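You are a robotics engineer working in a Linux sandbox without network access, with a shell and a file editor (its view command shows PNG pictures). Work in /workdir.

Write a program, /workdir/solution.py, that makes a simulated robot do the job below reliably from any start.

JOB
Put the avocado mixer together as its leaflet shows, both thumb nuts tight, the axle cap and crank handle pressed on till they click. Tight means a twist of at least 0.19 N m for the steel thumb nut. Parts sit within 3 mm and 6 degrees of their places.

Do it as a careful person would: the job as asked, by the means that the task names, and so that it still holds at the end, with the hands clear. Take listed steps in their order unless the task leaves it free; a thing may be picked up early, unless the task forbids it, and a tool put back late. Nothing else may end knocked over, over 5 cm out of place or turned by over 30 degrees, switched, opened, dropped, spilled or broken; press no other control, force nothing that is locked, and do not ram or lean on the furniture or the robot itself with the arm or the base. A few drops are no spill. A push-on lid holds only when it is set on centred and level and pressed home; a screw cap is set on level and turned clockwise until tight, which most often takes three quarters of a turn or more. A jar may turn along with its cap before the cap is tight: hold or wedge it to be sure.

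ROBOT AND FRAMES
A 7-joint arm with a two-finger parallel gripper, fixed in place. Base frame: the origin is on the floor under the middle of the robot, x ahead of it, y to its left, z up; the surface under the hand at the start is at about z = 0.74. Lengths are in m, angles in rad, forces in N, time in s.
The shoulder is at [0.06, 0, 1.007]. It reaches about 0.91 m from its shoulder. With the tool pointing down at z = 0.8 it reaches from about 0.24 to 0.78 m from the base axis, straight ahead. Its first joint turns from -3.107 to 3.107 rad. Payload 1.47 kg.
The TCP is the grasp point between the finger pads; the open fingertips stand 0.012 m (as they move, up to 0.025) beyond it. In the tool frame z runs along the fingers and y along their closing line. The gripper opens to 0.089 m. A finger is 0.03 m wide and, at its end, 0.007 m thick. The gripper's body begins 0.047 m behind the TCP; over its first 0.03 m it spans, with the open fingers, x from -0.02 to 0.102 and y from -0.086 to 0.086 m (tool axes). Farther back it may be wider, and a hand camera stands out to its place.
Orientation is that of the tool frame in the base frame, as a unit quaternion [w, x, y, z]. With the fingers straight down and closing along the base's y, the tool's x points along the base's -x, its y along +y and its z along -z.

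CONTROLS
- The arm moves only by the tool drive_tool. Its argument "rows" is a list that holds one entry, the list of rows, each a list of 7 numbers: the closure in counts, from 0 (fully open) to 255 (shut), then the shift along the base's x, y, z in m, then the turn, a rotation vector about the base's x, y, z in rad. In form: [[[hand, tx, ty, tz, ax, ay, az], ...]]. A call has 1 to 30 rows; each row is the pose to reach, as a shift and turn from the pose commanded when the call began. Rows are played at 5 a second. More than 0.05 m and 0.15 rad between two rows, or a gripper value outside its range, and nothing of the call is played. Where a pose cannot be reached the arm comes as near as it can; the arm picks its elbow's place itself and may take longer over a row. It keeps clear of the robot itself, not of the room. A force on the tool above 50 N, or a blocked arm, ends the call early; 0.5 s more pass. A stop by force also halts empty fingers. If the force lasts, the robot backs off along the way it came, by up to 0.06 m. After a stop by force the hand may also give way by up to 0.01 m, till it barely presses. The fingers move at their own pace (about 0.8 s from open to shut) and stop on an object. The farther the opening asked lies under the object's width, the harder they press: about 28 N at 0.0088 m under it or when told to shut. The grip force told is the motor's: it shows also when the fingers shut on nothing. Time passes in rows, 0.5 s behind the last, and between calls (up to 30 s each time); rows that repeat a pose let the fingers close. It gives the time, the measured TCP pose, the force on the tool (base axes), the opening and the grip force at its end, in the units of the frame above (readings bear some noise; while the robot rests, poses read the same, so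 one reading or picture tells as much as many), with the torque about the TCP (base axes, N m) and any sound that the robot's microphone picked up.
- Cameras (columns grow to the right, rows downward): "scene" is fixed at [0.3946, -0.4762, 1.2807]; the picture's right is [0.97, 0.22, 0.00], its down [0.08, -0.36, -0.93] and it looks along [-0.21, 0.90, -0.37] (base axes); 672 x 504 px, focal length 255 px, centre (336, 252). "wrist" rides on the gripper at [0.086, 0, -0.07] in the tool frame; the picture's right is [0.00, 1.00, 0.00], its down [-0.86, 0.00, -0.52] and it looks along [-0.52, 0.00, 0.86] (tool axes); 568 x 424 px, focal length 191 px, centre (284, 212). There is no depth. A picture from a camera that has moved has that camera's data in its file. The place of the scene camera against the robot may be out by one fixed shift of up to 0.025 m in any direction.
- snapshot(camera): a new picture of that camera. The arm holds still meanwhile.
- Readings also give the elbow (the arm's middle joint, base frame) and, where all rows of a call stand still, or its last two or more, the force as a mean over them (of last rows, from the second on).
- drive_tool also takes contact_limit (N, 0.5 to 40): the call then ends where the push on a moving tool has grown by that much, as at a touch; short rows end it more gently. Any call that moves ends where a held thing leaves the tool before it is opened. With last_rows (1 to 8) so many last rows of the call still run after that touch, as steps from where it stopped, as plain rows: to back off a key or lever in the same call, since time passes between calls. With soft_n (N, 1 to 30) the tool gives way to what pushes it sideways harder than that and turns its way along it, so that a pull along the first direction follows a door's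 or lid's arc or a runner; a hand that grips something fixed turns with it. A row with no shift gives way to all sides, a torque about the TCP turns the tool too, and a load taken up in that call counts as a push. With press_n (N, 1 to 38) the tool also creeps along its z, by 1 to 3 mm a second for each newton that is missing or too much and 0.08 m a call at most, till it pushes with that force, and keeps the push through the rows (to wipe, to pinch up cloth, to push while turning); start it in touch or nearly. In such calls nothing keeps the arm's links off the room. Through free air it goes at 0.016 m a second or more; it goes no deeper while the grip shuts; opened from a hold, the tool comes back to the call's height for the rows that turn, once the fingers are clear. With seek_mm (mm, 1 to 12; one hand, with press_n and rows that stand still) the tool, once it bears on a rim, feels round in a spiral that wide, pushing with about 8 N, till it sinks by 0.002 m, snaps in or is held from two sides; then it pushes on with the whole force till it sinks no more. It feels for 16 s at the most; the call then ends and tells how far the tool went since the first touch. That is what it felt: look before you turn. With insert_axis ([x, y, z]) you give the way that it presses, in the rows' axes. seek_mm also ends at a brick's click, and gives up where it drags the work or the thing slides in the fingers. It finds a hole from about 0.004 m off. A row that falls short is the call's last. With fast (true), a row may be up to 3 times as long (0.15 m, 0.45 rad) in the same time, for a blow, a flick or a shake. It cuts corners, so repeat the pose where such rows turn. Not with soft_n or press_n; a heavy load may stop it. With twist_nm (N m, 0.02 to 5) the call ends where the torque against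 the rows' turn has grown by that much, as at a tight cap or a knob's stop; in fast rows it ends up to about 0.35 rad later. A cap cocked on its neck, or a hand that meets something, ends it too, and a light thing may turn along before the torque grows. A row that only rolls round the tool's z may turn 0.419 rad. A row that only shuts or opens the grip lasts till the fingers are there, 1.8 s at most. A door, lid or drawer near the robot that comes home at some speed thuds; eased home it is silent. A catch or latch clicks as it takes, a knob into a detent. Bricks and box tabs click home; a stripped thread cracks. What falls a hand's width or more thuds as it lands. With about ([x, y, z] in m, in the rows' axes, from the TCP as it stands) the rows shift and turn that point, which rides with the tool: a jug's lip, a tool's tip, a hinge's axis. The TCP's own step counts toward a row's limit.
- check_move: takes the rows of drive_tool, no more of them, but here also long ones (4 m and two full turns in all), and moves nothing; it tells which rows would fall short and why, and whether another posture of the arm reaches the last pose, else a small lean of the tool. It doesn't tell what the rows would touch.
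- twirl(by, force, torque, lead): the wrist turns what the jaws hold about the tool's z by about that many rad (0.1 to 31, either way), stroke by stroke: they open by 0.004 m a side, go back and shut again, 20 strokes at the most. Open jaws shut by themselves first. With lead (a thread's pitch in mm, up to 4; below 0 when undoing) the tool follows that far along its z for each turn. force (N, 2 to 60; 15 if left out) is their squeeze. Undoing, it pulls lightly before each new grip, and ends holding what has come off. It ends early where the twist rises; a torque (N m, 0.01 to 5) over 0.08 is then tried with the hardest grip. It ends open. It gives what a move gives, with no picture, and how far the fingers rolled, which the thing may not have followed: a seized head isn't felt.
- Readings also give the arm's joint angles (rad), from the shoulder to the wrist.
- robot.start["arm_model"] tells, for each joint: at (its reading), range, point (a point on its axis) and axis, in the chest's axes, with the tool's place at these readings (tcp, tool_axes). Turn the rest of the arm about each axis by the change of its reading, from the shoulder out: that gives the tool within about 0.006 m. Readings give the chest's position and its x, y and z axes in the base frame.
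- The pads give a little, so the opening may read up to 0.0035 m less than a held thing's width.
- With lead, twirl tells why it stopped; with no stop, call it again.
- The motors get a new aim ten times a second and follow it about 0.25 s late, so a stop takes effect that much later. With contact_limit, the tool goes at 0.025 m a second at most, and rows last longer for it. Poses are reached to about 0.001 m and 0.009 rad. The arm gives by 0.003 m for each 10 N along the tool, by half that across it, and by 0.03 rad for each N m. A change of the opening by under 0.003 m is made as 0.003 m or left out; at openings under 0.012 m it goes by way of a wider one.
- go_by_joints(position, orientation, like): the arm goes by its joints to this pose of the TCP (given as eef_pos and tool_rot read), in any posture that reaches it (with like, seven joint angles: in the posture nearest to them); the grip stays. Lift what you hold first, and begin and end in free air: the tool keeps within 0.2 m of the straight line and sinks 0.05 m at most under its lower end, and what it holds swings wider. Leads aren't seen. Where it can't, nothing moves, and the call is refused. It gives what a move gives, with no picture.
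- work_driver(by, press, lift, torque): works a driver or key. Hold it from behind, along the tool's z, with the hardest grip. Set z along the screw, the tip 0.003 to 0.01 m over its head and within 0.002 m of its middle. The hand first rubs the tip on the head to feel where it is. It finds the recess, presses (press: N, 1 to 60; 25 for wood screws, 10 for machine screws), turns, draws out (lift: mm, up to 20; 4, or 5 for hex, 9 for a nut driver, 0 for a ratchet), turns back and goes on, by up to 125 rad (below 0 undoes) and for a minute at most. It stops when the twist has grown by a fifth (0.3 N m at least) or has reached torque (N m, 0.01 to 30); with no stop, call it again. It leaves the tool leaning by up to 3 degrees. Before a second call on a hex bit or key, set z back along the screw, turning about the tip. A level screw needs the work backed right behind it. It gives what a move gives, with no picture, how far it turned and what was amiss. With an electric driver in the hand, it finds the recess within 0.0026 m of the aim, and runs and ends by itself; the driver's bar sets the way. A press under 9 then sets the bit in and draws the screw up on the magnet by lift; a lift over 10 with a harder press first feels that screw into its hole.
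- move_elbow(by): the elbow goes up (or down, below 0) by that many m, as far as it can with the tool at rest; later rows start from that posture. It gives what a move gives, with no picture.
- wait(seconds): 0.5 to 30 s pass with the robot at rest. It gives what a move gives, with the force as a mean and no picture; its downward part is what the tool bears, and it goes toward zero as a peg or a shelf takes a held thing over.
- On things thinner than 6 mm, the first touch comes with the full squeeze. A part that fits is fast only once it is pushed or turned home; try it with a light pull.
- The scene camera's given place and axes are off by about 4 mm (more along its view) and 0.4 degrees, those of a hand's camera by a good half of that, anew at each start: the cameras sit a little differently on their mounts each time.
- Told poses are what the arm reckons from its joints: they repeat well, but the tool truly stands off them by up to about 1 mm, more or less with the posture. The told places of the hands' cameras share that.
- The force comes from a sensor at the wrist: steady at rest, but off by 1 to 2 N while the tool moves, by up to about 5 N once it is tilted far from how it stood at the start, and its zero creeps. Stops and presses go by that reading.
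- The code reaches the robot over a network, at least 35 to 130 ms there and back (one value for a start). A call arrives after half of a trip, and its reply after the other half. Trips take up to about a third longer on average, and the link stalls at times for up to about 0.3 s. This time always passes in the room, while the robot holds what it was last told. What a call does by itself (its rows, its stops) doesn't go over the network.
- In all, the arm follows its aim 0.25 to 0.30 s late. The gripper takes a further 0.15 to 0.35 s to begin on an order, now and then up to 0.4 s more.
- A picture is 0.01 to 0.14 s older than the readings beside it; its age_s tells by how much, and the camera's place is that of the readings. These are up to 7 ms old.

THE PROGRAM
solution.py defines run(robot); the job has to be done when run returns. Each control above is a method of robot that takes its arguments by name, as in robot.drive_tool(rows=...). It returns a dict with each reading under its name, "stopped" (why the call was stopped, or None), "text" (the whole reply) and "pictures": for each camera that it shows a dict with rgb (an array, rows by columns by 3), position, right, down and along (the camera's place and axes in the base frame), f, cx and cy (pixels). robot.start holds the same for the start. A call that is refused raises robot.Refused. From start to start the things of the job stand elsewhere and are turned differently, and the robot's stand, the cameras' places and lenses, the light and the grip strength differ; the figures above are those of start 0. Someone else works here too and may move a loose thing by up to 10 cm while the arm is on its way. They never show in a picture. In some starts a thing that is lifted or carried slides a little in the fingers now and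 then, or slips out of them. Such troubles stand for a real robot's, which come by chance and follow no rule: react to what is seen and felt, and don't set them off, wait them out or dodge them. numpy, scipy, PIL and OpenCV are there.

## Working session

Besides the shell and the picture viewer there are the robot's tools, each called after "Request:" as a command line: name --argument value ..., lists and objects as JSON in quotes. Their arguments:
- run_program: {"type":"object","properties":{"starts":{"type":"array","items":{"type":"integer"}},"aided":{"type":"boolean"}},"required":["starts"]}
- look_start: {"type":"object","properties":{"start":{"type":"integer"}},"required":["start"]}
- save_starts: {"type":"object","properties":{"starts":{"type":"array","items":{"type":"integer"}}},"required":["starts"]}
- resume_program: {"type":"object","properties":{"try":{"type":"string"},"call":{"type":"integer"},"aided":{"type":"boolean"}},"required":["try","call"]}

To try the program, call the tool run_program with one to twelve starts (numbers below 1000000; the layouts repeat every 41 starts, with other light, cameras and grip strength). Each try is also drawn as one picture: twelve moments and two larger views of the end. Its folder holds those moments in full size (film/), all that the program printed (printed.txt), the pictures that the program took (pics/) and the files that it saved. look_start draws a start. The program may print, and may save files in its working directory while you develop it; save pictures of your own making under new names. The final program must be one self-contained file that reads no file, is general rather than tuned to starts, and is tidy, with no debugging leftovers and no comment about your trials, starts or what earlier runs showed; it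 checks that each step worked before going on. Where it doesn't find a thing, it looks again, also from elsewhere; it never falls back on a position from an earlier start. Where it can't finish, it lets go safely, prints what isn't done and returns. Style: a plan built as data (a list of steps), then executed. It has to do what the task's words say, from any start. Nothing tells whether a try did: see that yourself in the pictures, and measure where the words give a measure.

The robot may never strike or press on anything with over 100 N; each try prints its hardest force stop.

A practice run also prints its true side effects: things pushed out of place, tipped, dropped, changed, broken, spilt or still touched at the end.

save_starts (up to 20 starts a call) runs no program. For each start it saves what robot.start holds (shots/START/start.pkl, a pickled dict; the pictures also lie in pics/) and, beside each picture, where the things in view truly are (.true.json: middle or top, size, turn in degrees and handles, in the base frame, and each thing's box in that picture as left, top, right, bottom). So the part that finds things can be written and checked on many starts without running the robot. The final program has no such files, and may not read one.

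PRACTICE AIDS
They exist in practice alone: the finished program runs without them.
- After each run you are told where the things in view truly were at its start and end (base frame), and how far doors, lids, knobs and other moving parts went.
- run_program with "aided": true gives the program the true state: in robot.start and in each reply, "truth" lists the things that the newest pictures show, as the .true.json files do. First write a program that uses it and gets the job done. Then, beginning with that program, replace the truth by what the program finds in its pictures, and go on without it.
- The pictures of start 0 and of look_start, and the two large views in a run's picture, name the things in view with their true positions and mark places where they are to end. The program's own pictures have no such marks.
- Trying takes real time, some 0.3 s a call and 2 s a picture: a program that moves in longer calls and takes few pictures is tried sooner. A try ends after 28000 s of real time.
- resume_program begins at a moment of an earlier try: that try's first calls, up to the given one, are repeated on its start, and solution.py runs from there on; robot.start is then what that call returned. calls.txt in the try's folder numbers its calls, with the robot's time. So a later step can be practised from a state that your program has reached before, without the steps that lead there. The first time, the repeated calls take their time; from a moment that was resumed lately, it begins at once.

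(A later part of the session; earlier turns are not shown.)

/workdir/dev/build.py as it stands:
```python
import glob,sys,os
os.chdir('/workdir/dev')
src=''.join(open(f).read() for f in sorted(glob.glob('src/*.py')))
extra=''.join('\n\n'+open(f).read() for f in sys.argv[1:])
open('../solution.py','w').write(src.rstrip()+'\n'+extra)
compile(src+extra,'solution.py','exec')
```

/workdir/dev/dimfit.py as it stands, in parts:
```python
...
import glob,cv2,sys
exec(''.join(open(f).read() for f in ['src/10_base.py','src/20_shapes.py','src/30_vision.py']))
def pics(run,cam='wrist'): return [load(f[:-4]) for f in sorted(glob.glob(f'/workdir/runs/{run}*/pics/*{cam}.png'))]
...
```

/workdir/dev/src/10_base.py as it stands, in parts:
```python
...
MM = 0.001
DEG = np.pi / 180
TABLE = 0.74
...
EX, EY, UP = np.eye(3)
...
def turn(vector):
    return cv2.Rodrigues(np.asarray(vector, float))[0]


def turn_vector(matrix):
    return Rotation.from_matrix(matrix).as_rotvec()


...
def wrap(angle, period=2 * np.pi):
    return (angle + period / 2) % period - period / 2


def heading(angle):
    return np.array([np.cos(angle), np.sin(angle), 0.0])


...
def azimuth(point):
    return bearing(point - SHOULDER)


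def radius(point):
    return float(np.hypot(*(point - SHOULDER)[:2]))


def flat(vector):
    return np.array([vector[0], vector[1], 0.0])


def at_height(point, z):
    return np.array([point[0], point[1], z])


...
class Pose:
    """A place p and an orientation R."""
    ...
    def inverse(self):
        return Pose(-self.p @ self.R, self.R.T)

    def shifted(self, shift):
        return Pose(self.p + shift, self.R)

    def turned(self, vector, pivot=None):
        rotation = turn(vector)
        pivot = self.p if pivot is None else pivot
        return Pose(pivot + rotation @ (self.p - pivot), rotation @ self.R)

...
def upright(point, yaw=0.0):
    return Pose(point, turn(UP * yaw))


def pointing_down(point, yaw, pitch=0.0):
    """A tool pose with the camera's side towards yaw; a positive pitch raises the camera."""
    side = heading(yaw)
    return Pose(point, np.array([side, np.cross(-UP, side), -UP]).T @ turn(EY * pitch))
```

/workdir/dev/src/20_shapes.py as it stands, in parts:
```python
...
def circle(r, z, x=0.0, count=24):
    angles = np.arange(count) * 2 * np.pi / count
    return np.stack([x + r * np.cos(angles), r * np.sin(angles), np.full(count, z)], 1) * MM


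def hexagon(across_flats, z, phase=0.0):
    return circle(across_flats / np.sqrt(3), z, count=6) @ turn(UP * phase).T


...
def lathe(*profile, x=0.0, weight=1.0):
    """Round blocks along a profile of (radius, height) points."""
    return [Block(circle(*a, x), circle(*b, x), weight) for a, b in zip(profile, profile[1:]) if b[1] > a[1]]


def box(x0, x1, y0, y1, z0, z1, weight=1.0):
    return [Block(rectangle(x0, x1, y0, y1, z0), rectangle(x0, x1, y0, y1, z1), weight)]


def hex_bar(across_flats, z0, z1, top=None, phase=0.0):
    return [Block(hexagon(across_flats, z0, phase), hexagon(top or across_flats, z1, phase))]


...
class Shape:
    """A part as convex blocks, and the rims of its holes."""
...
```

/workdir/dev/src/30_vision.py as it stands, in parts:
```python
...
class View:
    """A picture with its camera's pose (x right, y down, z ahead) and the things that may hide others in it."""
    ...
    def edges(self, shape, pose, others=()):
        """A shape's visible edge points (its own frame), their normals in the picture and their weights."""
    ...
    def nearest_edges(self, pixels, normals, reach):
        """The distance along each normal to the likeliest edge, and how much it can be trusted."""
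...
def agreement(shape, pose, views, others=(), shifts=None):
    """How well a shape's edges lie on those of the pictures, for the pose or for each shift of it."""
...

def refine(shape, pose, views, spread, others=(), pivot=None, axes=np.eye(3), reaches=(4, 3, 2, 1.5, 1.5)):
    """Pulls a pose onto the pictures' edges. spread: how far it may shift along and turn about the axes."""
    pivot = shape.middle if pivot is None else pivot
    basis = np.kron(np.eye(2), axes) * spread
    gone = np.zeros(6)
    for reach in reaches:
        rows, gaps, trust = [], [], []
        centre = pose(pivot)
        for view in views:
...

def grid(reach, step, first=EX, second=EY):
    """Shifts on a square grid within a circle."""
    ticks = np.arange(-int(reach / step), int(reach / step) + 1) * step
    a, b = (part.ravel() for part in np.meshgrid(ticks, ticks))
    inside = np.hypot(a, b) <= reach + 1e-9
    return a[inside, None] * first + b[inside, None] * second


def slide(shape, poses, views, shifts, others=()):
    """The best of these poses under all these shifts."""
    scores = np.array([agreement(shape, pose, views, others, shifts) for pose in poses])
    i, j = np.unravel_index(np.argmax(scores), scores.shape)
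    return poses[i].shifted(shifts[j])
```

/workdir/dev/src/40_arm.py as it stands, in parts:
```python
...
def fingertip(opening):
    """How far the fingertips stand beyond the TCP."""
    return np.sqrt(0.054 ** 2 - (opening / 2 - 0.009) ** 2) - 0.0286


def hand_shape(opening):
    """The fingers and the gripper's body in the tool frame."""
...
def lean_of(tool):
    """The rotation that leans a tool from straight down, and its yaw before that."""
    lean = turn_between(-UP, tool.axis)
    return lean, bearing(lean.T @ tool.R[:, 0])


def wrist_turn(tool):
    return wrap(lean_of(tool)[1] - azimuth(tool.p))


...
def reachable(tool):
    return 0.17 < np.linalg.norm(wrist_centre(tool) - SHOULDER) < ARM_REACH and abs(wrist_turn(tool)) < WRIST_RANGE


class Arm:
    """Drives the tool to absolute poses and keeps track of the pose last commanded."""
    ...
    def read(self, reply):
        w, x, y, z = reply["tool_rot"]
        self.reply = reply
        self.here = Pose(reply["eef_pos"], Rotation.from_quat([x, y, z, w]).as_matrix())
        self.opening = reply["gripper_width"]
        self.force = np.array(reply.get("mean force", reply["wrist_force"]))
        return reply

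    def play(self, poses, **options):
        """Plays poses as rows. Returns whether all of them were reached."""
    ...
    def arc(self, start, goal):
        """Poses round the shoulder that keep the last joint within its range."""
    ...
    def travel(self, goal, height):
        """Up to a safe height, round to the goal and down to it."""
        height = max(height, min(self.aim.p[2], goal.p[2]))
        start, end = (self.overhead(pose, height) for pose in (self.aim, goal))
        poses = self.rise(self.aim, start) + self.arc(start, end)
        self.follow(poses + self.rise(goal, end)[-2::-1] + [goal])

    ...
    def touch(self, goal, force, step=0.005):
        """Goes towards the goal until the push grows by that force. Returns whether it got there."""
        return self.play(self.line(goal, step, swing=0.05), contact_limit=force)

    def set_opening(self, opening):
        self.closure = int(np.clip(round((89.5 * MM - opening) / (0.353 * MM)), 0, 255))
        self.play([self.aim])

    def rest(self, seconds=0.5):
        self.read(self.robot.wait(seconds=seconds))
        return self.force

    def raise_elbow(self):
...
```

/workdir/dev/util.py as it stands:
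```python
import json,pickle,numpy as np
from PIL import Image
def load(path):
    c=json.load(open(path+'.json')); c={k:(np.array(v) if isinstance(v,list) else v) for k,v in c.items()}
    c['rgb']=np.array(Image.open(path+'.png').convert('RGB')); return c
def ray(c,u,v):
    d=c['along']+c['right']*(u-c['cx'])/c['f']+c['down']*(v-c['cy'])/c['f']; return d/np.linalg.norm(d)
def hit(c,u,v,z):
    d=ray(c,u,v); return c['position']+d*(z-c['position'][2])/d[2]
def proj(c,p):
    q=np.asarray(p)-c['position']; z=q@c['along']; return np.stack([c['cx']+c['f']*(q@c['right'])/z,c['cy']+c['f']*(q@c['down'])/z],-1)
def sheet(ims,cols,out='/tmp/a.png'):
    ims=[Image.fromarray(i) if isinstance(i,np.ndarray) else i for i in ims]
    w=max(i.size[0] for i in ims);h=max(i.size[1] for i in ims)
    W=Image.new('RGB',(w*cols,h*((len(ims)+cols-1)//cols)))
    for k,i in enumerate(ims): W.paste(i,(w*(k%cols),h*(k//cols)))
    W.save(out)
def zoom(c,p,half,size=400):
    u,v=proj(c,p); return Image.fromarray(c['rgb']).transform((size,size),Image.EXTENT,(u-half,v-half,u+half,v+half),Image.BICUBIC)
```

View /tmp/a.png

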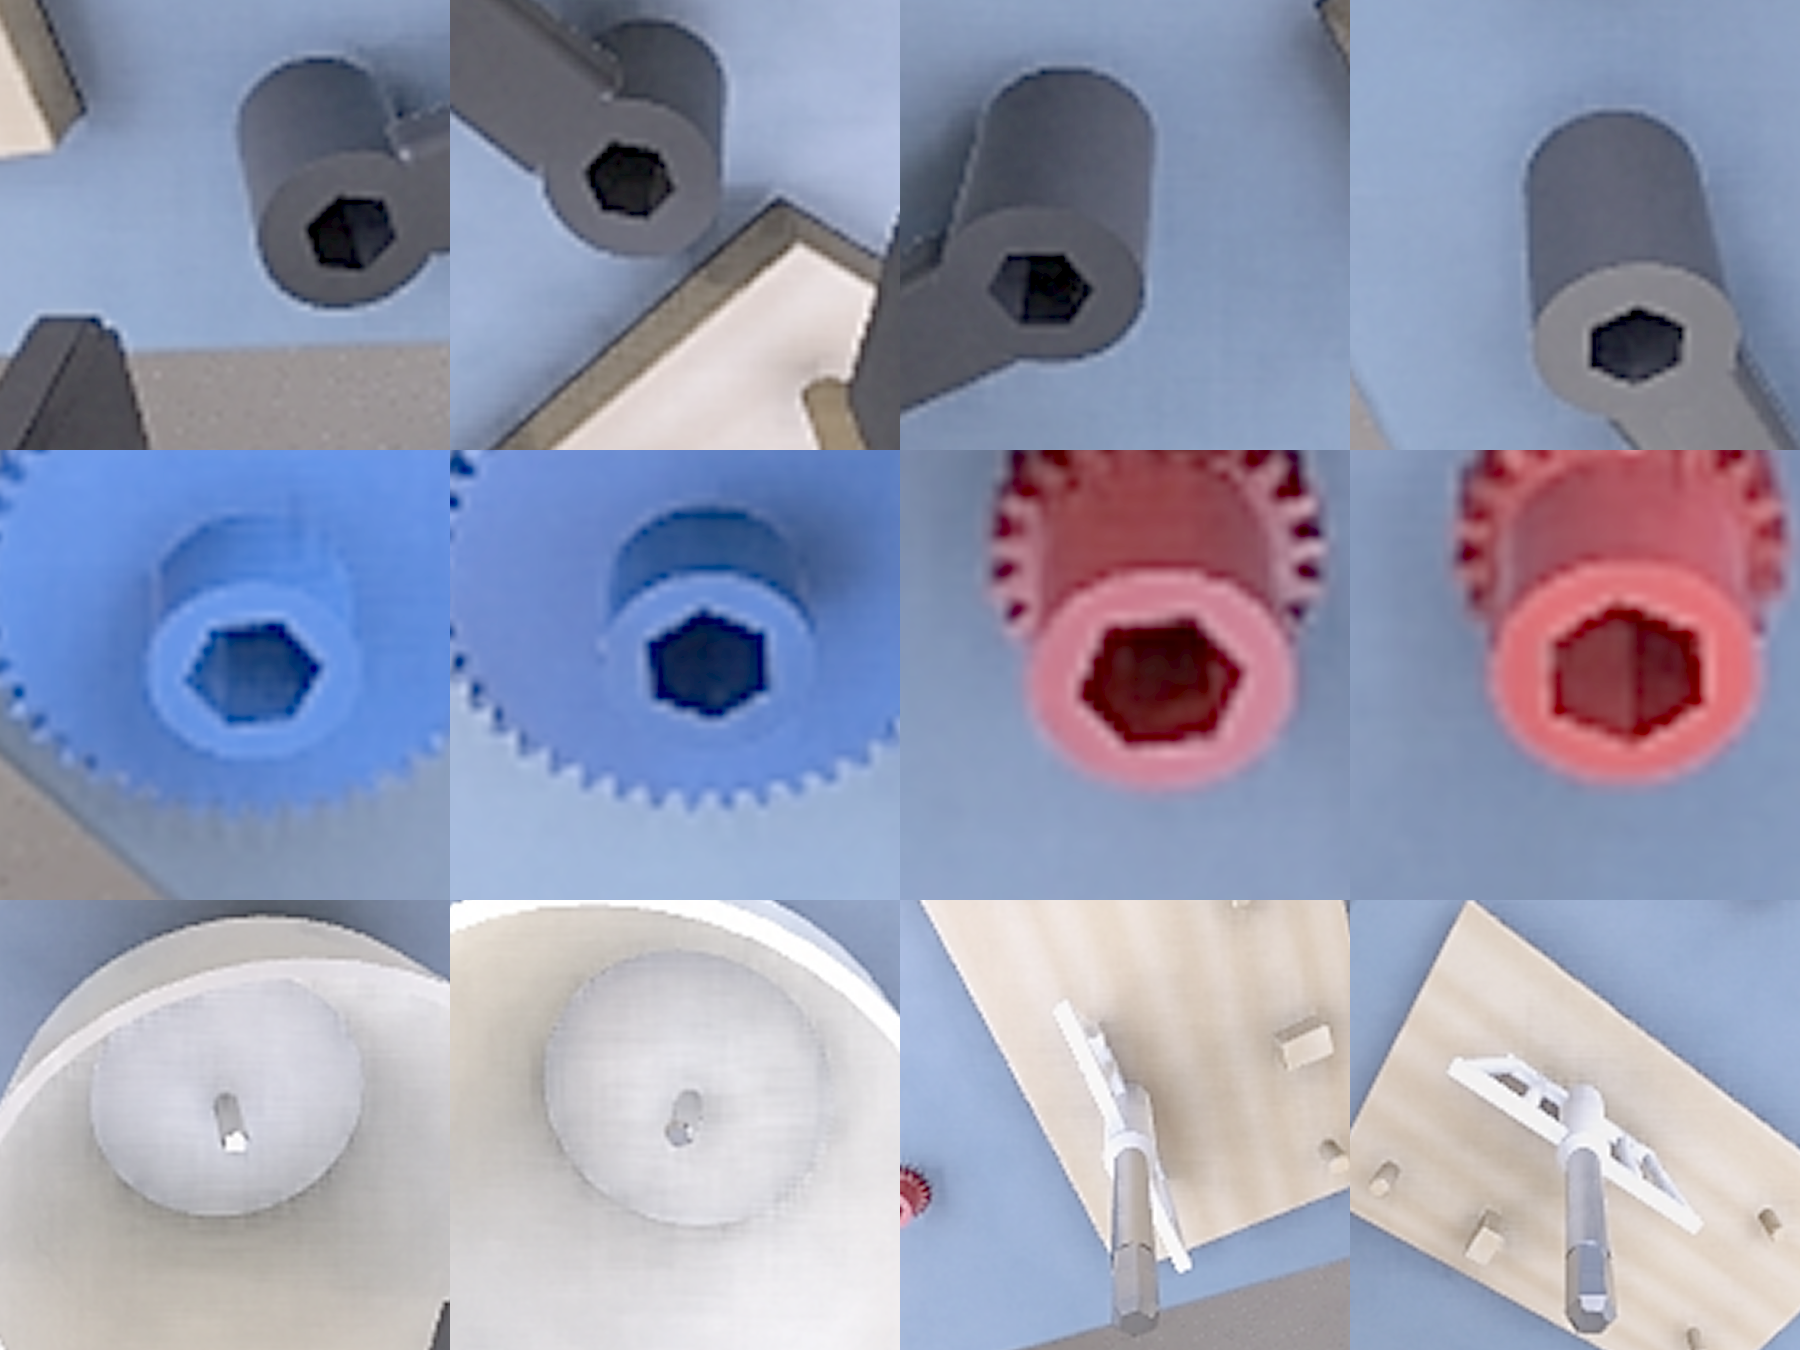

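```bash
cd /workdir/dev; cat ../runs/009_start2/pics/003_wrist.json; echo; cat ../runs/009_start2/calls.txt | head -5
python - <<'E'
import re
s=open('src/30_vision.py').read()
a=s.index('def refine('); b=s.index('def grid(')
new='''def pulls(view, shape, pose, others, reach):
    """For each visible edge point: its place, the pixels it gains per metre, the pixels it lacks, and its weight."""
    points, normals, weights = view.edges(shape, pose, others)
    world = pose(points)
    if not len(points):
        return world, world, weights, weights
    pixels = view.pixels(world)
    gaps, trust = view.nearest_edges(pixels, normals, reach)
    rates = np.stack([((view.pixels(world + 1e-5 * e) - pixels) * normals).sum(1) / 1e-5 for e in np.eye(3)], 1)
    return world, rates, gaps, trust * weights


def robust_step(equations, gone, reach):
    """The step that closes the gaps, held back towards the first guess and heedless of strays."""
    rows, gaps, trust = (np.concatenate(column) for column in zip(*equations))
    step = np.zeros(len(gone))
    for _ in range(4):
        weights = trust / (1 + ((gaps - rows @ step) / (0.35 * reach)) ** 2)
        step = np.linalg.solve(rows.T * weights @ rows + np.eye(len(gone)), rows.T @ (weights * gaps) - gone)
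    return step


def refine(shape, pose, views, spread, others=(), pivot=None, axes=np.eye(3), reaches=(4, 3, 2, 1.5, 1.5)):
    """Pulls a pose onto the pictures' edges. spread: how far it may shift along (mm) and turn about (deg) the axes."""
    pivot = shape.middle if pivot is None else pivot
    basis = np.kron(np.eye(2), axes) * spread * np.repeat([MM, DEG], 3)
    gone = np.zeros(6)
    for reach in reaches:
        centre = pose(pivot)
        equations = []
        for view in views:
            world, rates, gaps, trust = pulls(view, shape, pose, others, reach)
            equations.append((np.hstack([rates, np.cross(world - centre, rates)]) @ basis, gaps, trust))
        step = robust_step(equations, gone, reach)
        gone += step
        move = basis @ step
        pose = pose.turned(move[3:], centre).shifted(move[:3])
    return pose


def calibrate(shape, pose, views):
    """The camera's offset from its told place, and the pose of a shape that lies flat on the table."""
    spread = np.array([2.5 * MM] * 3 + [0.004] * 3 + [5 * MM, 5 * MM, 2 * DEG])
    gone = np.zeros(9)
    for reach in (5, 4, 3, 3, 2, 2, 1.5, 1.5):
        equations = []
        for view in views:
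            world, rates, gaps, trust = pulls(view, shape, pose, (), reach)
            camera = [-rates @ view.pose.R, -np.cross(world - view.pose.p, rates) @ view.pose.R]
            rows = np.hstack([*camera, rates[:, :2], np.cross(world - pose.p, rates)[:, 2:]])
            equations.append((rows * spread, gaps, trust))
        step = robust_step(equations, gone, reach)
        gone += step
        move, total = step * spread, gone * spread
        pose = pose.turned(UP * move[8]).shifted(flat(move[6:8]))
        correction = Pose(total[:3], turn(total[3:6]))
        for view in views:
            view.pose = view.told @ correction
    return correction, pose


'''
open('src/30_vision.py','w').write(s[:a]+new+s[b:])
E
cat > src/25_parts.py <<'E'


# ---------------------------------------------------------------- the parts (sizes in mm, origin under the middle)

POST = 100
ROUND, HEX, HALF, FULL = 0.0, 60 * DEG, 180 * DEG, 360 * DEG


@dataclass
class Grip:
    """Where the pads meet a part: the point between them, their distance, and the stretch of z that they may cover.
    closings lists the directions (deg) in which they may close; a round part takes any."""
    centre: tuple
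    width: float
    floor: float
    closings: tuple = ()


@dataclass(eq=False)
class Part:
    """period is the turn after which the part looks the same."""
    name: str
    colour: str
    shape: Shape
    period: float
    grips: list
    pose: Pose = None


def stand_shape():
    posts = [lathe((7, 14.4), (7, 112), (4, 112), (4, 180), (2.8, 182), x=x, weight=0.5) for x in (-POST, POST)]
    return Shape(box(-115.3, 115.3, -59.5, 59.5, 0, 14.4) + posts[0] + posts[1], [circle(39.3, 14.4)], 3)


def bar_shape(half_width, height, holes):
    return Shape(box(-114, 114, -half_width, half_width, 0, height), [circle(r, height, x) for x, r in holes], 2)


def wheel(r, z0, z1):
    return lathe((r, z0), (r, z1), weight=0.3)


def make_parts():
    sides, flats = (90, 270), tuple(range(0, 360, 60))
    paddle = (lathe((8.2, 0), (8.2, 58), (4.8, 58), (4.8, 116)) + box(-46, 46, -2.6, 2.6, 46, 50.5)
              + hex_bar(8.66, 116, 137, phase=30 * DEG) + hex_bar(8.66, 137, 140, 5.5, 30 * DEG))
    crank_axle = (lathe((4, 0), (4, 10)) + hex_bar(8.66, 10, 80, phase=30 * DEG) + lathe((3, 80), (3, 90), (2.2, 91)))
    crank = (lathe((10, 0), (10, 26)) + box(5, 61.4, -7.4, 7.4, 18.5, 25.3)
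             + lathe((3.9, 25.3), (3.9, 40.5), (2.9, 42), x=52, weight=0.5))
    double = lathe((8, 0), (8, 8)) + wheel(22.3, 8, 16) + wheel(10.3, 16, 26) + lathe((8, 26), (8, 36.5))
    drive = lathe((8, 0), (8, 18)) + wheel(22.3, 18, 26.5) + lathe((8, 26.5), (8, 36.6))
    nut = Shape(lathe((13, 0), (13, 13.3)), [circle(4.1, 13.3), circle(4.1, 0)], 1)
    sleeve = Shape(lathe((8.5, 0), (8.5, 38)), [circle(5.06, 38), circle(5.06, 0)], 1)
    parts = [
        Part("stand", "green", stand_shape(), HALF, []),
        Part("bowl", "pale", Shape(lathe((39, 0), (56, 38), (58, 76)), [circle(55.1, 76)], 3), ROUND,
             [Grip((56.2, 0, 68), 3, 54, (0, 180))]),
        Part("paddle", "pale", Shape(paddle), HALF, [Grip((0, 0, 127), 8.66, 114, flats)]),
        Part("splash guard", "green", Shape(lathe((60, 5), (60, 8), weight=0.5) + lathe((13, 0), (13, 23)),
                                            [circle(6.1, 23)]), ROUND, [Grip((0, 0, 16), 26, 10)]),
        Part("gear deck", "green", bar_shape(22, 12, [(-POST, 4.4), (0, 8.3), (32, 4.2), (64, 4.2), (POST, 4.4)]), FULL,
             [Grip((0, 0, 7), 44, 2, sides)]),
        Part("bushing", "yellow", Shape(lathe((8, 0), (8, 10), (11, 10), (11, 18)), [circle(5.1, 18), circle(5.1, 0)], 1),
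             ROUND, [Grip((0, 0, 14), 22, 11.5)]),
        Part("short axle", "steel", Shape(lathe((3, 0), (4, 1), (4, 52), (3, 53)), [], 1), ROUND,
             [Grip((0, 0, 44), 8, 33)]),
        Part("crank axle", "steel", Shape(crank_axle, [], 1), HEX, [Grip((0, 0, 71), 8.66, 60, flats)]),
        Part("small gear", "red", Shape(wheel(10.3, 0, 9) + lathe((8, 9), (8, 21)), [hexagon(9.1, 21), hexagon(9.1, 0)], 1),
             HEX, [Grip((0, 0, 16), 16, 10.5)]),
        Part("double gear", "yellow", Shape(double, [circle(4.1, 36.5), circle(4.1, 0)], 1), ROUND,
             [Grip((0, 0, 32), 16, 27.5)]),
        Part("drive gear", "blue", Shape(drive, [hexagon(9.1, 36.6), hexagon(9.1, 0)], 1), HEX,
             [Grip((0, 0, 32), 16, 28)]),
        Part("first sleeve", "black", sleeve, ROUND, [Grip((0, 0, 33), 17, 28)]),
        Part("second sleeve", "black", sleeve, ROUND, [Grip((0, 0, 33), 17, 28)]),
        Part("top plate", "pale", bar_shape(17, 6, [(-POST, 4.4), (32, 4.6), (64, 5.5), (POST, 4.4)]), FULL,
             [Grip((0, 0, 3), 34, -2, sides)]),
        Part("first nut", "steel", nut, ROUND, [Grip((0, 0, 8), 26, 3)]),
        Part("second nut", "steel", nut, ROUND, [Grip((0, 0, 8), 26, 3)]),
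        Part("crank arm", "black", Shape(crank, [hexagon(9, 26), hexagon(9, 0)], 1), FULL, [Grip((0, 0, 17), 20, 8, sides)]),
        Part("handle", "brown", Shape(lathe((9.9, 0), (12.8, 34), (8.7, 40)), [circle(4.1, 0)], 1), ROUND,
             [Grip((0, 0, 32), 25.6, 22)]),
        Part("cap", "red", Shape(lathe((9, 0), (9, 12.7), (7.15, 15.4)), [circle(3.1, 0)], 1), ROUND,
             [Grip((0, 0, 8), 18, 2.5)]),
    ]
    return {part.name: part for part in parts}
E
```

```text
1 0.8 s drive_tool
2 4.3 s drive_tool
3 5.2 s move_elbow
4 5.4 s snapshot
5 7.4 s drive_toolcat: ../runs/009_start2/pics/003_wrist.json: No such file or directory
```

```bash
cd /workdir/dev; cat ../runs/009_start2/pics/004_wrist.json; echo; cat > src/45_relief.py <<'E'


# ---------------------------------------------------------------- room for the hand

CELL = 2 * MM
CELLS = 1000
CORNER = np.array([-0.94, -1.0])


def cells_of(points):
    return ((points[..., :2] - CORNER) / CELL).clip(0, CELLS - 1).astype(np.int32)


def disc(r):
    return cv2.getStructuringElement(cv2.MORPH_ELLIPSE, (2 * r + 1, 2 * r + 1))


def box_skin(x0, x1, y0, y1, z0, z1, spacing):
    """Points all over a box's faces."""
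    ticks = [np.linspace(a, b, int(np.ceil(abs(b - a) / spacing)) + 1) for a, b in ((x0, x1), (y0, y1), (z0, z1))]
    points = np.stack(np.meshgrid(*ticks), -1).reshape(-1, 3)
    return points[((points == (x0, y0, z0)) | (points == (x1, y1, z1))).any(1)] * MM


BODY_SKIN = np.vstack([box_skin(-29, 29, -54, 54, -120, -47, 9), box_skin(28, 112, -17, 17, -112, -64, 9),
                       box_skin(-60, -28, -22, 22, -130, -83, 11), box_skin(-40, 40, -40, 40, -290, -120, 16)])


def finger_skin(opening):
    half, tip = opening / 2 / MM, fingertip(opening) / MM
    sections = ((0, 7, tip - 15, tip, 3.8), (0, 15, tip - 50, tip - 15, 5), (0, 32, tip - 62, tip - 45, 8),
                (0, 48, tip - 88, tip - 62, 8))
    return np.vstack([box_skin(-15, 15, side * (half + a), side * (half + b), z0, z1, spacing)
                      for side in (1, -1) for a, b, z0, z1, spacing in sections])


def hand_skin(*openings):
    return np.vstack([BODY_SKIN, *map(finger_skin, openings)])


class Relief:
    """The heights of all that stands on the table, as they are and grown sideways by two margins."""

    def __init__(self, things, ground=None):
        heights = np.full((CELLS, CELLS), TABLE, np.float32) if ground is None else ground.copy()
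        tops = [pose(np.vstack([block.low, block.high])) for shape, pose in things for block in shape.blocks]
        known = np.zeros_like(heights)
        for corners in sorted(tops, key=lambda points: points[:, 2].max()):
            cv2.fillConvexPoly(known, cv2.convexHull(cells_of(corners)[:, ::-1]), float(corners[:, 2].max()))
        self.exact = np.maximum(heights, known)
        self.near = cv2.dilate(self.exact, disc(3))
        self.wide = cv2.dilate(self.near, disc(6))

    @staticmethod
    def depth(layer, points):
        """How far the deepest of the points lies under a layer's top."""
        return float((layer[tuple(cells_of(points).T)] - points[:, 2]).max())

    def crowding(self, points):
        """Zero for points in the clear, about one for points close to something, more than ten where they hit it."""
        return (10 * np.clip(self.depth(self.exact, points) / MM, 0, 5) + np.clip(self.depth(self.near, points) / (4 * MM), 0, 2)
                + np.clip(self.depth(self.wide, points) / (20 * MM), 0, 1))
E
cat > t_mech.py <<'E'
import pickle,base64
STATE=None
def f3(v): return '['+' '.join('%.2f'%x for x in v)+']'
class T:
    def __init__(s,robot):
        s.robot=robot; s.arm=Arm(robot); s.parts=make_parts(); s.corr=Pose(); s.k=0; s.done=['stand']
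    def shoot(s):
        return View(s.robot.snapshot(camera='wrist')['pictures']['wrist'],s.corr,[(hand_shape(s.arm.opening),s.arm.here)])
    def things(s,*skip): return [(p.shape,p.pose) for p in s.parts.values() if p.pose and p not in skip]
    def near(s,part): return [(p.shape,p.pose) for p in s.parts.values() if p.pose and p is not part and p.name not in('splash guard','bowl') and np.linalg.norm(p.pose.p-part.pose.p)<.15]
    def go(s,goal,skin=None,skip=()):
        rel=Relief(s.things(*skip)); skin=hand_skin(s.arm.opening) if skin is None else skin
        h=max(p.p[2]+rel.depth(rel.wide,p(skin))+.02 for p in [s.arm.aim]+s.arm.arc(s.arm.aim,goal))
        s.arm.travel(goal,max(h,.88)); s.arm.raise_elbow()
    def views(s,point,dist,yaw=None):
        V=[]; yaw=azimuth(point) if yaw is None else yaw
        rel=Relief(s.things())
        for off,dy in((.085,-.6),(.03,.6)):
            g=pointing_down(point-off*heading(yaw+dy)+UP*(dist-.07),yaw+dy)
            g=g.shifted(UP*max(0,rel.depth(rel.wide,g(hand_skin(s.arm.opening)))+.015))
            while not reachable(g): g=g.shifted(-.005*heading(azimuth(g.p)))
            s.go(g); V.append(s.shoot())
        return V
    def fit(s,part,V,spread,reaches=(5,4,3,2,1.5,1.5)):
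        old=part.pose; part.pose=refine(part.shape,old,V,spread,s.near(part),reaches=reaches)
        st=s.parts['stand'].pose.inverse()
        print('  fit',part.name,'moved',f3((part.pose.p-old.p)/MM),'in stand',f3(st(part.pose.p)/MM),'top',f3(st(part.pose(UP*part.shape.height))/MM),'yaw %.1f tilt %.1f score %.2f'%((st@part.pose).yaw/DEG,part.pose.tilt/DEG,agreement(part.shape,part.pose,V,s.near(part))))
    def log(s,tag):
        a=s.arm; print('   ',tag,'t=%.0f'%a.reply['time_s'],'dz=%.2f'%((a.here.p[2]-s.goal.p[2])/MM),'dxy',f3((a.here.p-s.goal.p)[:2]/MM),'F',f3(a.force),'T',a.reply['ft_torque'],'w=%.1f'%(a.opening/MM),str(a.reply['stopped'])[:60] if a.reply['stopped'] else '',a.reply.get('sound',''))
    def pick(s,part,seat):
        a=s.arm; g=part.grips[0]
        V=s.views(part.pose(UP*part.shape.height),.125)
        if part.period==HEX or part.name=='paddle':
            P=[part.pose.turned(part.pose.axis*d*DEG) for d in (range(-30,30,6) if part.period==HEX else (0,))]
        else: P=[part.pose]
        part.pose=slide(part.shape,P,V,grid(.004,.0007),s.near(part))
        t=10 if part.name in('crank arm','handle') else 1 if 'axle' in part.name or part.name=='paddle' else .2
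        s.fit(part,V,(3,3,1,t,t,10 if part.period else .01))
        rel=Relief(s.things(part)); op=g.width*MM+.012; sk=hand_skin(op,g.width*MM); best=[]
        for c in g.closings or range(0,360,15):
          for spin in (range(0,360,15) if part.name=='bowl' else (0,)):
            H=upright((0,0,0),spin*DEG)@pointing_down(np.array([g.centre[0]*MM,0,g.floor*MM+fingertip(g.width*MM)]),(c-90)*DEG)
            pk=part.pose@H
            if not reachable(pk): continue
            c1=rel.crowding(pk(sk))+.1*abs(wrist_turn(pk))+max(0,radius(pk.p)-.6)*10
            for y in np.arange(0,FULL-.01,part.period or 15*DEG):
                pl=seat@upright((0,0,0),y)@H
                if reachable(pl): best.append((c1+rel.crowding(pl(hand_skin(g.width*MM+.007)))+.1*abs(wrist_turn(pl)),H,y))
        cost,H,y=min(best,key=lambda b:b[0]); s.goal=pk=part.pose@H
        print('  cost %.2f'%cost,'place cam yaw %.0f'%(lean_of(upright((0,0,0),y)@H)[1]/DEG))
        a.closure=int((89.5-op/MM)/.353); a.opening=op
        s.go(pk.shifted(-pk.axis*(part.shape.height-g.floor*MM+.008)),skip=(part,))
        a.touch(pk,5); s.log('down'); a.set_opening(0); s.log('shut')
        held=a.here.inverse()@part.pose; held=held.shifted(-EY*held(np.array(g.centre)*MM)[1]) if part.name!='bowl' else held
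        a.touch(a.aim.shifted(UP*.025),15); s.log('lift')
        return held,seat@upright((0,0,0),y)
    def step(s,name,at,yaw,entry):
        print(name); a=s.arm; part=s.parts[name]; stand=s.parts['stand']
        seat=stand.pose@upright(np.array(at)*MM,yaw*DEG)
        if name=='small gear': seat=upright(seat.p,s.parts['paddle'].pose.yaw+30*DEG)
        if name in('drive gear',): seat=upright(seat.p,s.parts['crank axle'].pose.yaw+30*DEG)
        if name=='crank arm': seat=upright(seat.p,seat.yaw+wrap(s.parts['crank axle'].pose.yaw+30*DEG-seat.yaw,HEX))
        peg={'splash guard':'paddle','bushing':'paddle','small gear':'paddle','double gear':'short axle','drive gear':'crank axle','crank arm':'crank axle','cap':'crank axle'}.get(name)
        aim=flat(s.parts[peg].pose(UP*s.parts[peg].shape.height)-seat.p) if peg else np.zeros(3)
        held,seat=s.pick(part,seat)
        s.goal=seat@held.inverse()
        s.go(s.goal.shifted(aim+UP*(entry+8)*MM),np.vstack([hand_skin(a.opening),held(part.shape.corners)]),(part,))
        v=s.shoot(); p=refine(part.shape,a.here@held,[v],(1,.5,.5,.5,2,.5),axes=a.here.R,pivot=np.array(part.grips[0].centre)*MM); h2=a.here.inverse()@p
        print('  in hand',f3((h2.p-held.p)/MM),f3(turn_vector(h2.R@held.R.T)/DEG),'score %.2f'%agreement(part.shape,p,[v]),'aim',f3(aim/MM))
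        s.log('hover'); part.pose=seat
        ok=a.touch(s.goal.shifted(aim+UP*(entry-3)*MM),5,.003); s.log('enter')
        if not ok and a.here.p[2]-s.goal.p[2]>3*MM:
            a.rest(); s.log('rest')
            a.play([a.aim]*5,press_n=12,seek_mm=4); s.log('seek'); print(a.reply['text'][:420])
        if 'nut' in name: return False
        a.touch(a.aim.shifted(flat(-aim)+UP*(s.goal.p[2]-.006-a.aim.p[2])),7); s.log('seat'); a.rest(); s.log('rest')
        if a.here.p[2]-s.goal.p[2]>2*MM:
            a.play([a.aim]*5,press_n=15,seek_mm=2); s.log('seek2'); print(a.reply['text'][:420])
        a.set_opening(max(.014,part.grips[0].width*MM+.007)); s.log('open')
        a.move(a.aim.shifted(UP*.03))
        s.done.append(name); s.check(); return True
    def check(s):
        stand=s.parts['stand']; V=s.views(stand.pose((.03,0,.15)),.15); old=stand.pose
        s.fit(stand,V,(2,2,.5,.01,.01,1),(3,2,1.5))
        for n in s.done[1:]:
            p=s.parts[n]; p.pose=stand.pose@old.inverse()@p.pose
            if n in('paddle','short axle','crank axle','gear deck') or n==s.done[-1]: s.fit(p,V,(1,1,2,1,1,10 if p.period else .01))
STEPS=[('bowl',(0,0,10.4),0,4),('paddle',(0,0,14),0,18),('splash guard',(0,0,81),0,73),('gear deck',(0,0,112),0,70),('bushing',(0,0,114),0,40),
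('short axle',(32,0,114),0,10),('crank axle',(64,0,114),30,10),('small gear',(0,0,132),0,22),('double gear',(32,0,124),0,43),('drive gear',(64,0,124),0,81),
('first sleeve',(-100,0,124),0,58),('second sleeve',(100,0,124),0,58),('top plate',(0,0,162),0,43),('first nut',(-100,0,168),0,14)]
def run(robot):
    s=T(robot); a=s.arm
    for n,p,y in [('stand',(.415,.445,.74),-59),('gear deck',(.331,.338,.755),-46),('top plate',(.277,.287,.755),-46),('bushing',(.477,.007,.74),0),('first nut',(.549,.071,.74),0),('second nut',(.667,.169,.74),0),('first sleeve',(.568,.172,.74),0),('second sleeve',(.452,.055,.74),0),('cap',(.249,.202,.74),0),('bowl',(.3,.689,.74),0),('splash guard',(.546,.288,.74),0),('drive gear',(.352,.108,.74),41),('double gear',(.164,.292,.74),0),('small gear',(.175,.646,.74),175),('short axle',(.444,.193,.746),0),('crank axle',(.462,.149,.746),-69),('paddle',(.108,.57,.75),-39)]:
        s.parts[n].pose=upright(p,y*DEG)
    s.parts['crank arm'].pose=Pose((-.013,.535,.743),turn(UP*(-127)*DEG)@turn(EY*19*DEG))
    st=s.parts['stand']; V=[]
    for roll in (-135,-45,45,135):
        s.go(pointing_down(at_height(st.pose.p,.99),azimuth(st.pose.p)+roll*DEG)); V.append(s.shoot())
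    s.corr,st.pose=calibrate(st.shape,st.pose,V); print('cal',f3(s.corr.p/MM),f3(turn_vector(s.corr.R)/MM),st.pose.p,st.pose.yaw/DEG)
    for k,x in enumerate(STEPS):
        pickle.dump((s.corr.p,s.corr.R,{n:(p.pose.p,p.pose.R) for n,p in s.parts.items() if p.pose},a.reply['time_s']),open(f'state{k}.pkl','wb'))
        if not s.step(*x): break
E
python build.py t_mech.py
```

```text
cat: ../runs/009_start2/pics/004_wrist.json: No such file or directory
```

Request:
run_program --starts '[0]'

```text
start 0: the program ran to its end; ended at 619 s after 288 calls; force stops 0; side effects: mixer nut1 is still touched; picture: runs/010_start0/film.png
truly, at the start (base frame, m): mixer stand middle [0.415, 0.445, 0.831], turned -59.0 degrees; mixer bowl middle [0.3, 0.689, 0.778], turned 84.0 degrees; splash guard middle [0.546, 0.288, 0.751], turned -46.0 degrees; mashing paddle middle [0.108, 0.57, 0.82], turned -39.0 degrees; gear deck middle [0.331, 0.338, 0.761], turned -46.0 degrees; top plate middle [0.277, 0.287, 0.758], turned -46.0 degrees; short axle middle [0.444, 0.193, 0.772], turned -69.0 degrees; crank axle middle [0.462, 0.149, 0.791], turned -69.0 degrees; brass bushing middle [0.477, 0.007, 0.749], turned -86.0 degrees; double gear middle [0.164, 0.292, 0.758], turned -137.0 degrees; drive gear middle [0.352, 0.108, 0.758], turned 41.0 degrees; spacer sleeve middle [0.452, 0.055, 0.759], turned -12.0 degrees; spacer sleeve middle [0.568, 0.172, 0.759], turned 130.0 degrees; crank arm middle [-0.043, 0.499, 0.755], turned -127.0 degrees; steel thumb nut middle [0.667, 0.169, 0.747], turned -121.0 degrees; steel thumb nut middle [0.549, 0.071, 0.747], turned -136.0 degrees
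truly, at the end (base frame, m): mixer stand middle [0.415, 0.445, 0.831], turned -59.0 degrees; mixer bowl middle [0.414, 0.444, 0.788], turned -168.0 degrees; splash guard middle [0.415, 0.445, 0.831], turned -30.0 degrees; mashing paddle middle [0.414, 0.444, 0.824], turned -61.0 degrees; gear deck middle [0.415, 0.445, 0.858], turned -59.0 degrees; top plate middle [0.415, 0.444, 0.905], turned -60.0 degrees; crank axle middle [0.447, 0.39, 0.899], turned -29.0 degrees; brass bushing middle [0.415, 0.445, 0.866], turned -10.0 degrees; small gear middle [0.415, 0.445, 0.885], turned 179.0 degrees; double gear middle [0.431, 0.417, 0.882], turned -90.0 degrees; drive gear middle [0.448, 0.39, 0.882], turned 91.0 degrees; spacer sleeve middle [0.466, 0.358, 0.883], turned 63.0 degrees; spacer sleeve middle [0.364, 0.531, 0.883], turned 175.0 degrees; crank arm middle [-0.043, 0.499, 0.755], turned -127.0 degrees; steel thumb nut middle [0.667, 0.169, 0.747], turned -121.0 degrees; steel thumb nut middle [0.364, 0.531, 0.927], turned -90.0 degrees
 0.87 aim [0.00 0.00 0.00]
    hover t=557 dz=50.66 dxy [-0.70 -0.04] F [0.30 0.40 0.10] T [-0.07, 0.05, -0.02] w=34.0  
    enter t=559 dz=39.66 dxy [-0.10 0.16] F [0.10 0.30 -0.20] T [-0.05, 0.01, -0.02] w=34.0  
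    seat t=562 dz=3.26 dxy [-0.10 0.56] F [-0.10 0.30 -0.40] T [-0.07, 0.01, -0.04] w=34.0 stopped in row 10: the force on the tool changed by as much  
    rest t=563 dz=3.46 dxy [-0.00 0.56] F [-0.07 -0.04 -0.52] T [-0.1, 0.03, -0.03] w=34.0  
    seek2 t=580 dz=-0.44 dxy [0.20 -0.14] F [-1.16 0.50 7.48] T [-0.12, 0.02, 0.71] w=34.3  
time_s: 580.0
eef_pos: [0.4154, 0.4441, 0.9248]
tool_rot: [0.002, 0.508, 0.862, 0.001]
wrist_force: [-1.8, -2.1, 7.4]
mean force: [-1.16, 0.5, 7.48]
ft_torque: [-0.12, 0.02, 0.71]
gripper_width: 0.0343
gripper_force: 28.5
joint angles: [1.255, 0.393, -0.421, 1.689, 0.171, 1.094, -1.293]
elbow: [0.1293, 0.1419, 1.2588]
joints allow a turn about the tool's z of: [4.712, -1.92]
the tool went since the first touch: [-0.0
    open t=582 dz=-0.34 dxy [-0.00 0.06] F [0.08 0.43 0.45] T [-0.09, 0.03, -0.02] w=41.3  
  fit stand moved [0.09 -0.22 0.13] in stand [0.00 0.00 0.00] top [0.00 -0.00 182.00] yaw -0.0 tilt 0.0 score 0.31
  fit paddle moved [0.00 0.00 0.00] in stand [0.45 -0.14 13.10] top [0.30 -0.90 153.10] yaw -0.9 tilt 0.3 score 0.00
  fit gear deck moved [-0.09 -0.04 0.65] in stand [0.15 -0.28 111.79] top [0.25 0.23 123.78] yaw -0.3 tilt 2.4 score 0.67
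  fit short axle moved [0.00 0.00 0.00] in stand [32.19 0.14 113.43] top [32.36 0.04 166.42] yaw 15.0 tilt 0.2 score 0.00
  fit crank axle moved [-0.35 0.20 0.21] in stand [63.20 0.41 112.72] top [64.39 -0.13 203.71] yaw 31.0 tilt 0.8 score 0.63
  fit top plate moved [0.05 -0.26 -0.20] in stand [0.25 -0.09 161.80] top [0.25 -0.01 167.80] yaw -0.4 tilt 0.7 score 0.85
first nut
  fit first nut moved [-0.02 0.26 -0.17] in stand [389.68 -75.06 -0.85] top [389.68 -75.04 12.45] yaw 59.4 tilt 0.0 score 0.75
  cost 0.54 place cam yaw 120
    down t=609 dz=-0.58 dxy [0.31 0.23] F [-0.10 0.30 0.30] T [-0.06, -0.02, -0.02] w=38.3  
    shut t=610 dz=-0.58 dxy [0.31 0.23] F [-0.14 0.27 0.47] T [-0.02, -0.04, -0.01] w=25.9  
    lift t=612 dz=23.82 dxy [-0.29 0.53] F [0.30 0.70 0.10] T [-0.11, 0.06, -0.02] w=25.9  
  in hand [-0.63 0.50 -0.11] [0.12 0.27 -0.00] score 0.49 aim [0.00 0.00 0.00]
    hover t=618 dz=21.40 dxy [0.41 0.76] F [0.30 0.50 0.10] T [-0.08, 0.05, -0.02] w=25.9  
    enter t=619 dz=10.90 dxy [0.21 0.46] F [-0.50 -0.50 0.20] T [-0.14, 0.04, -0.01] w=25.9
```

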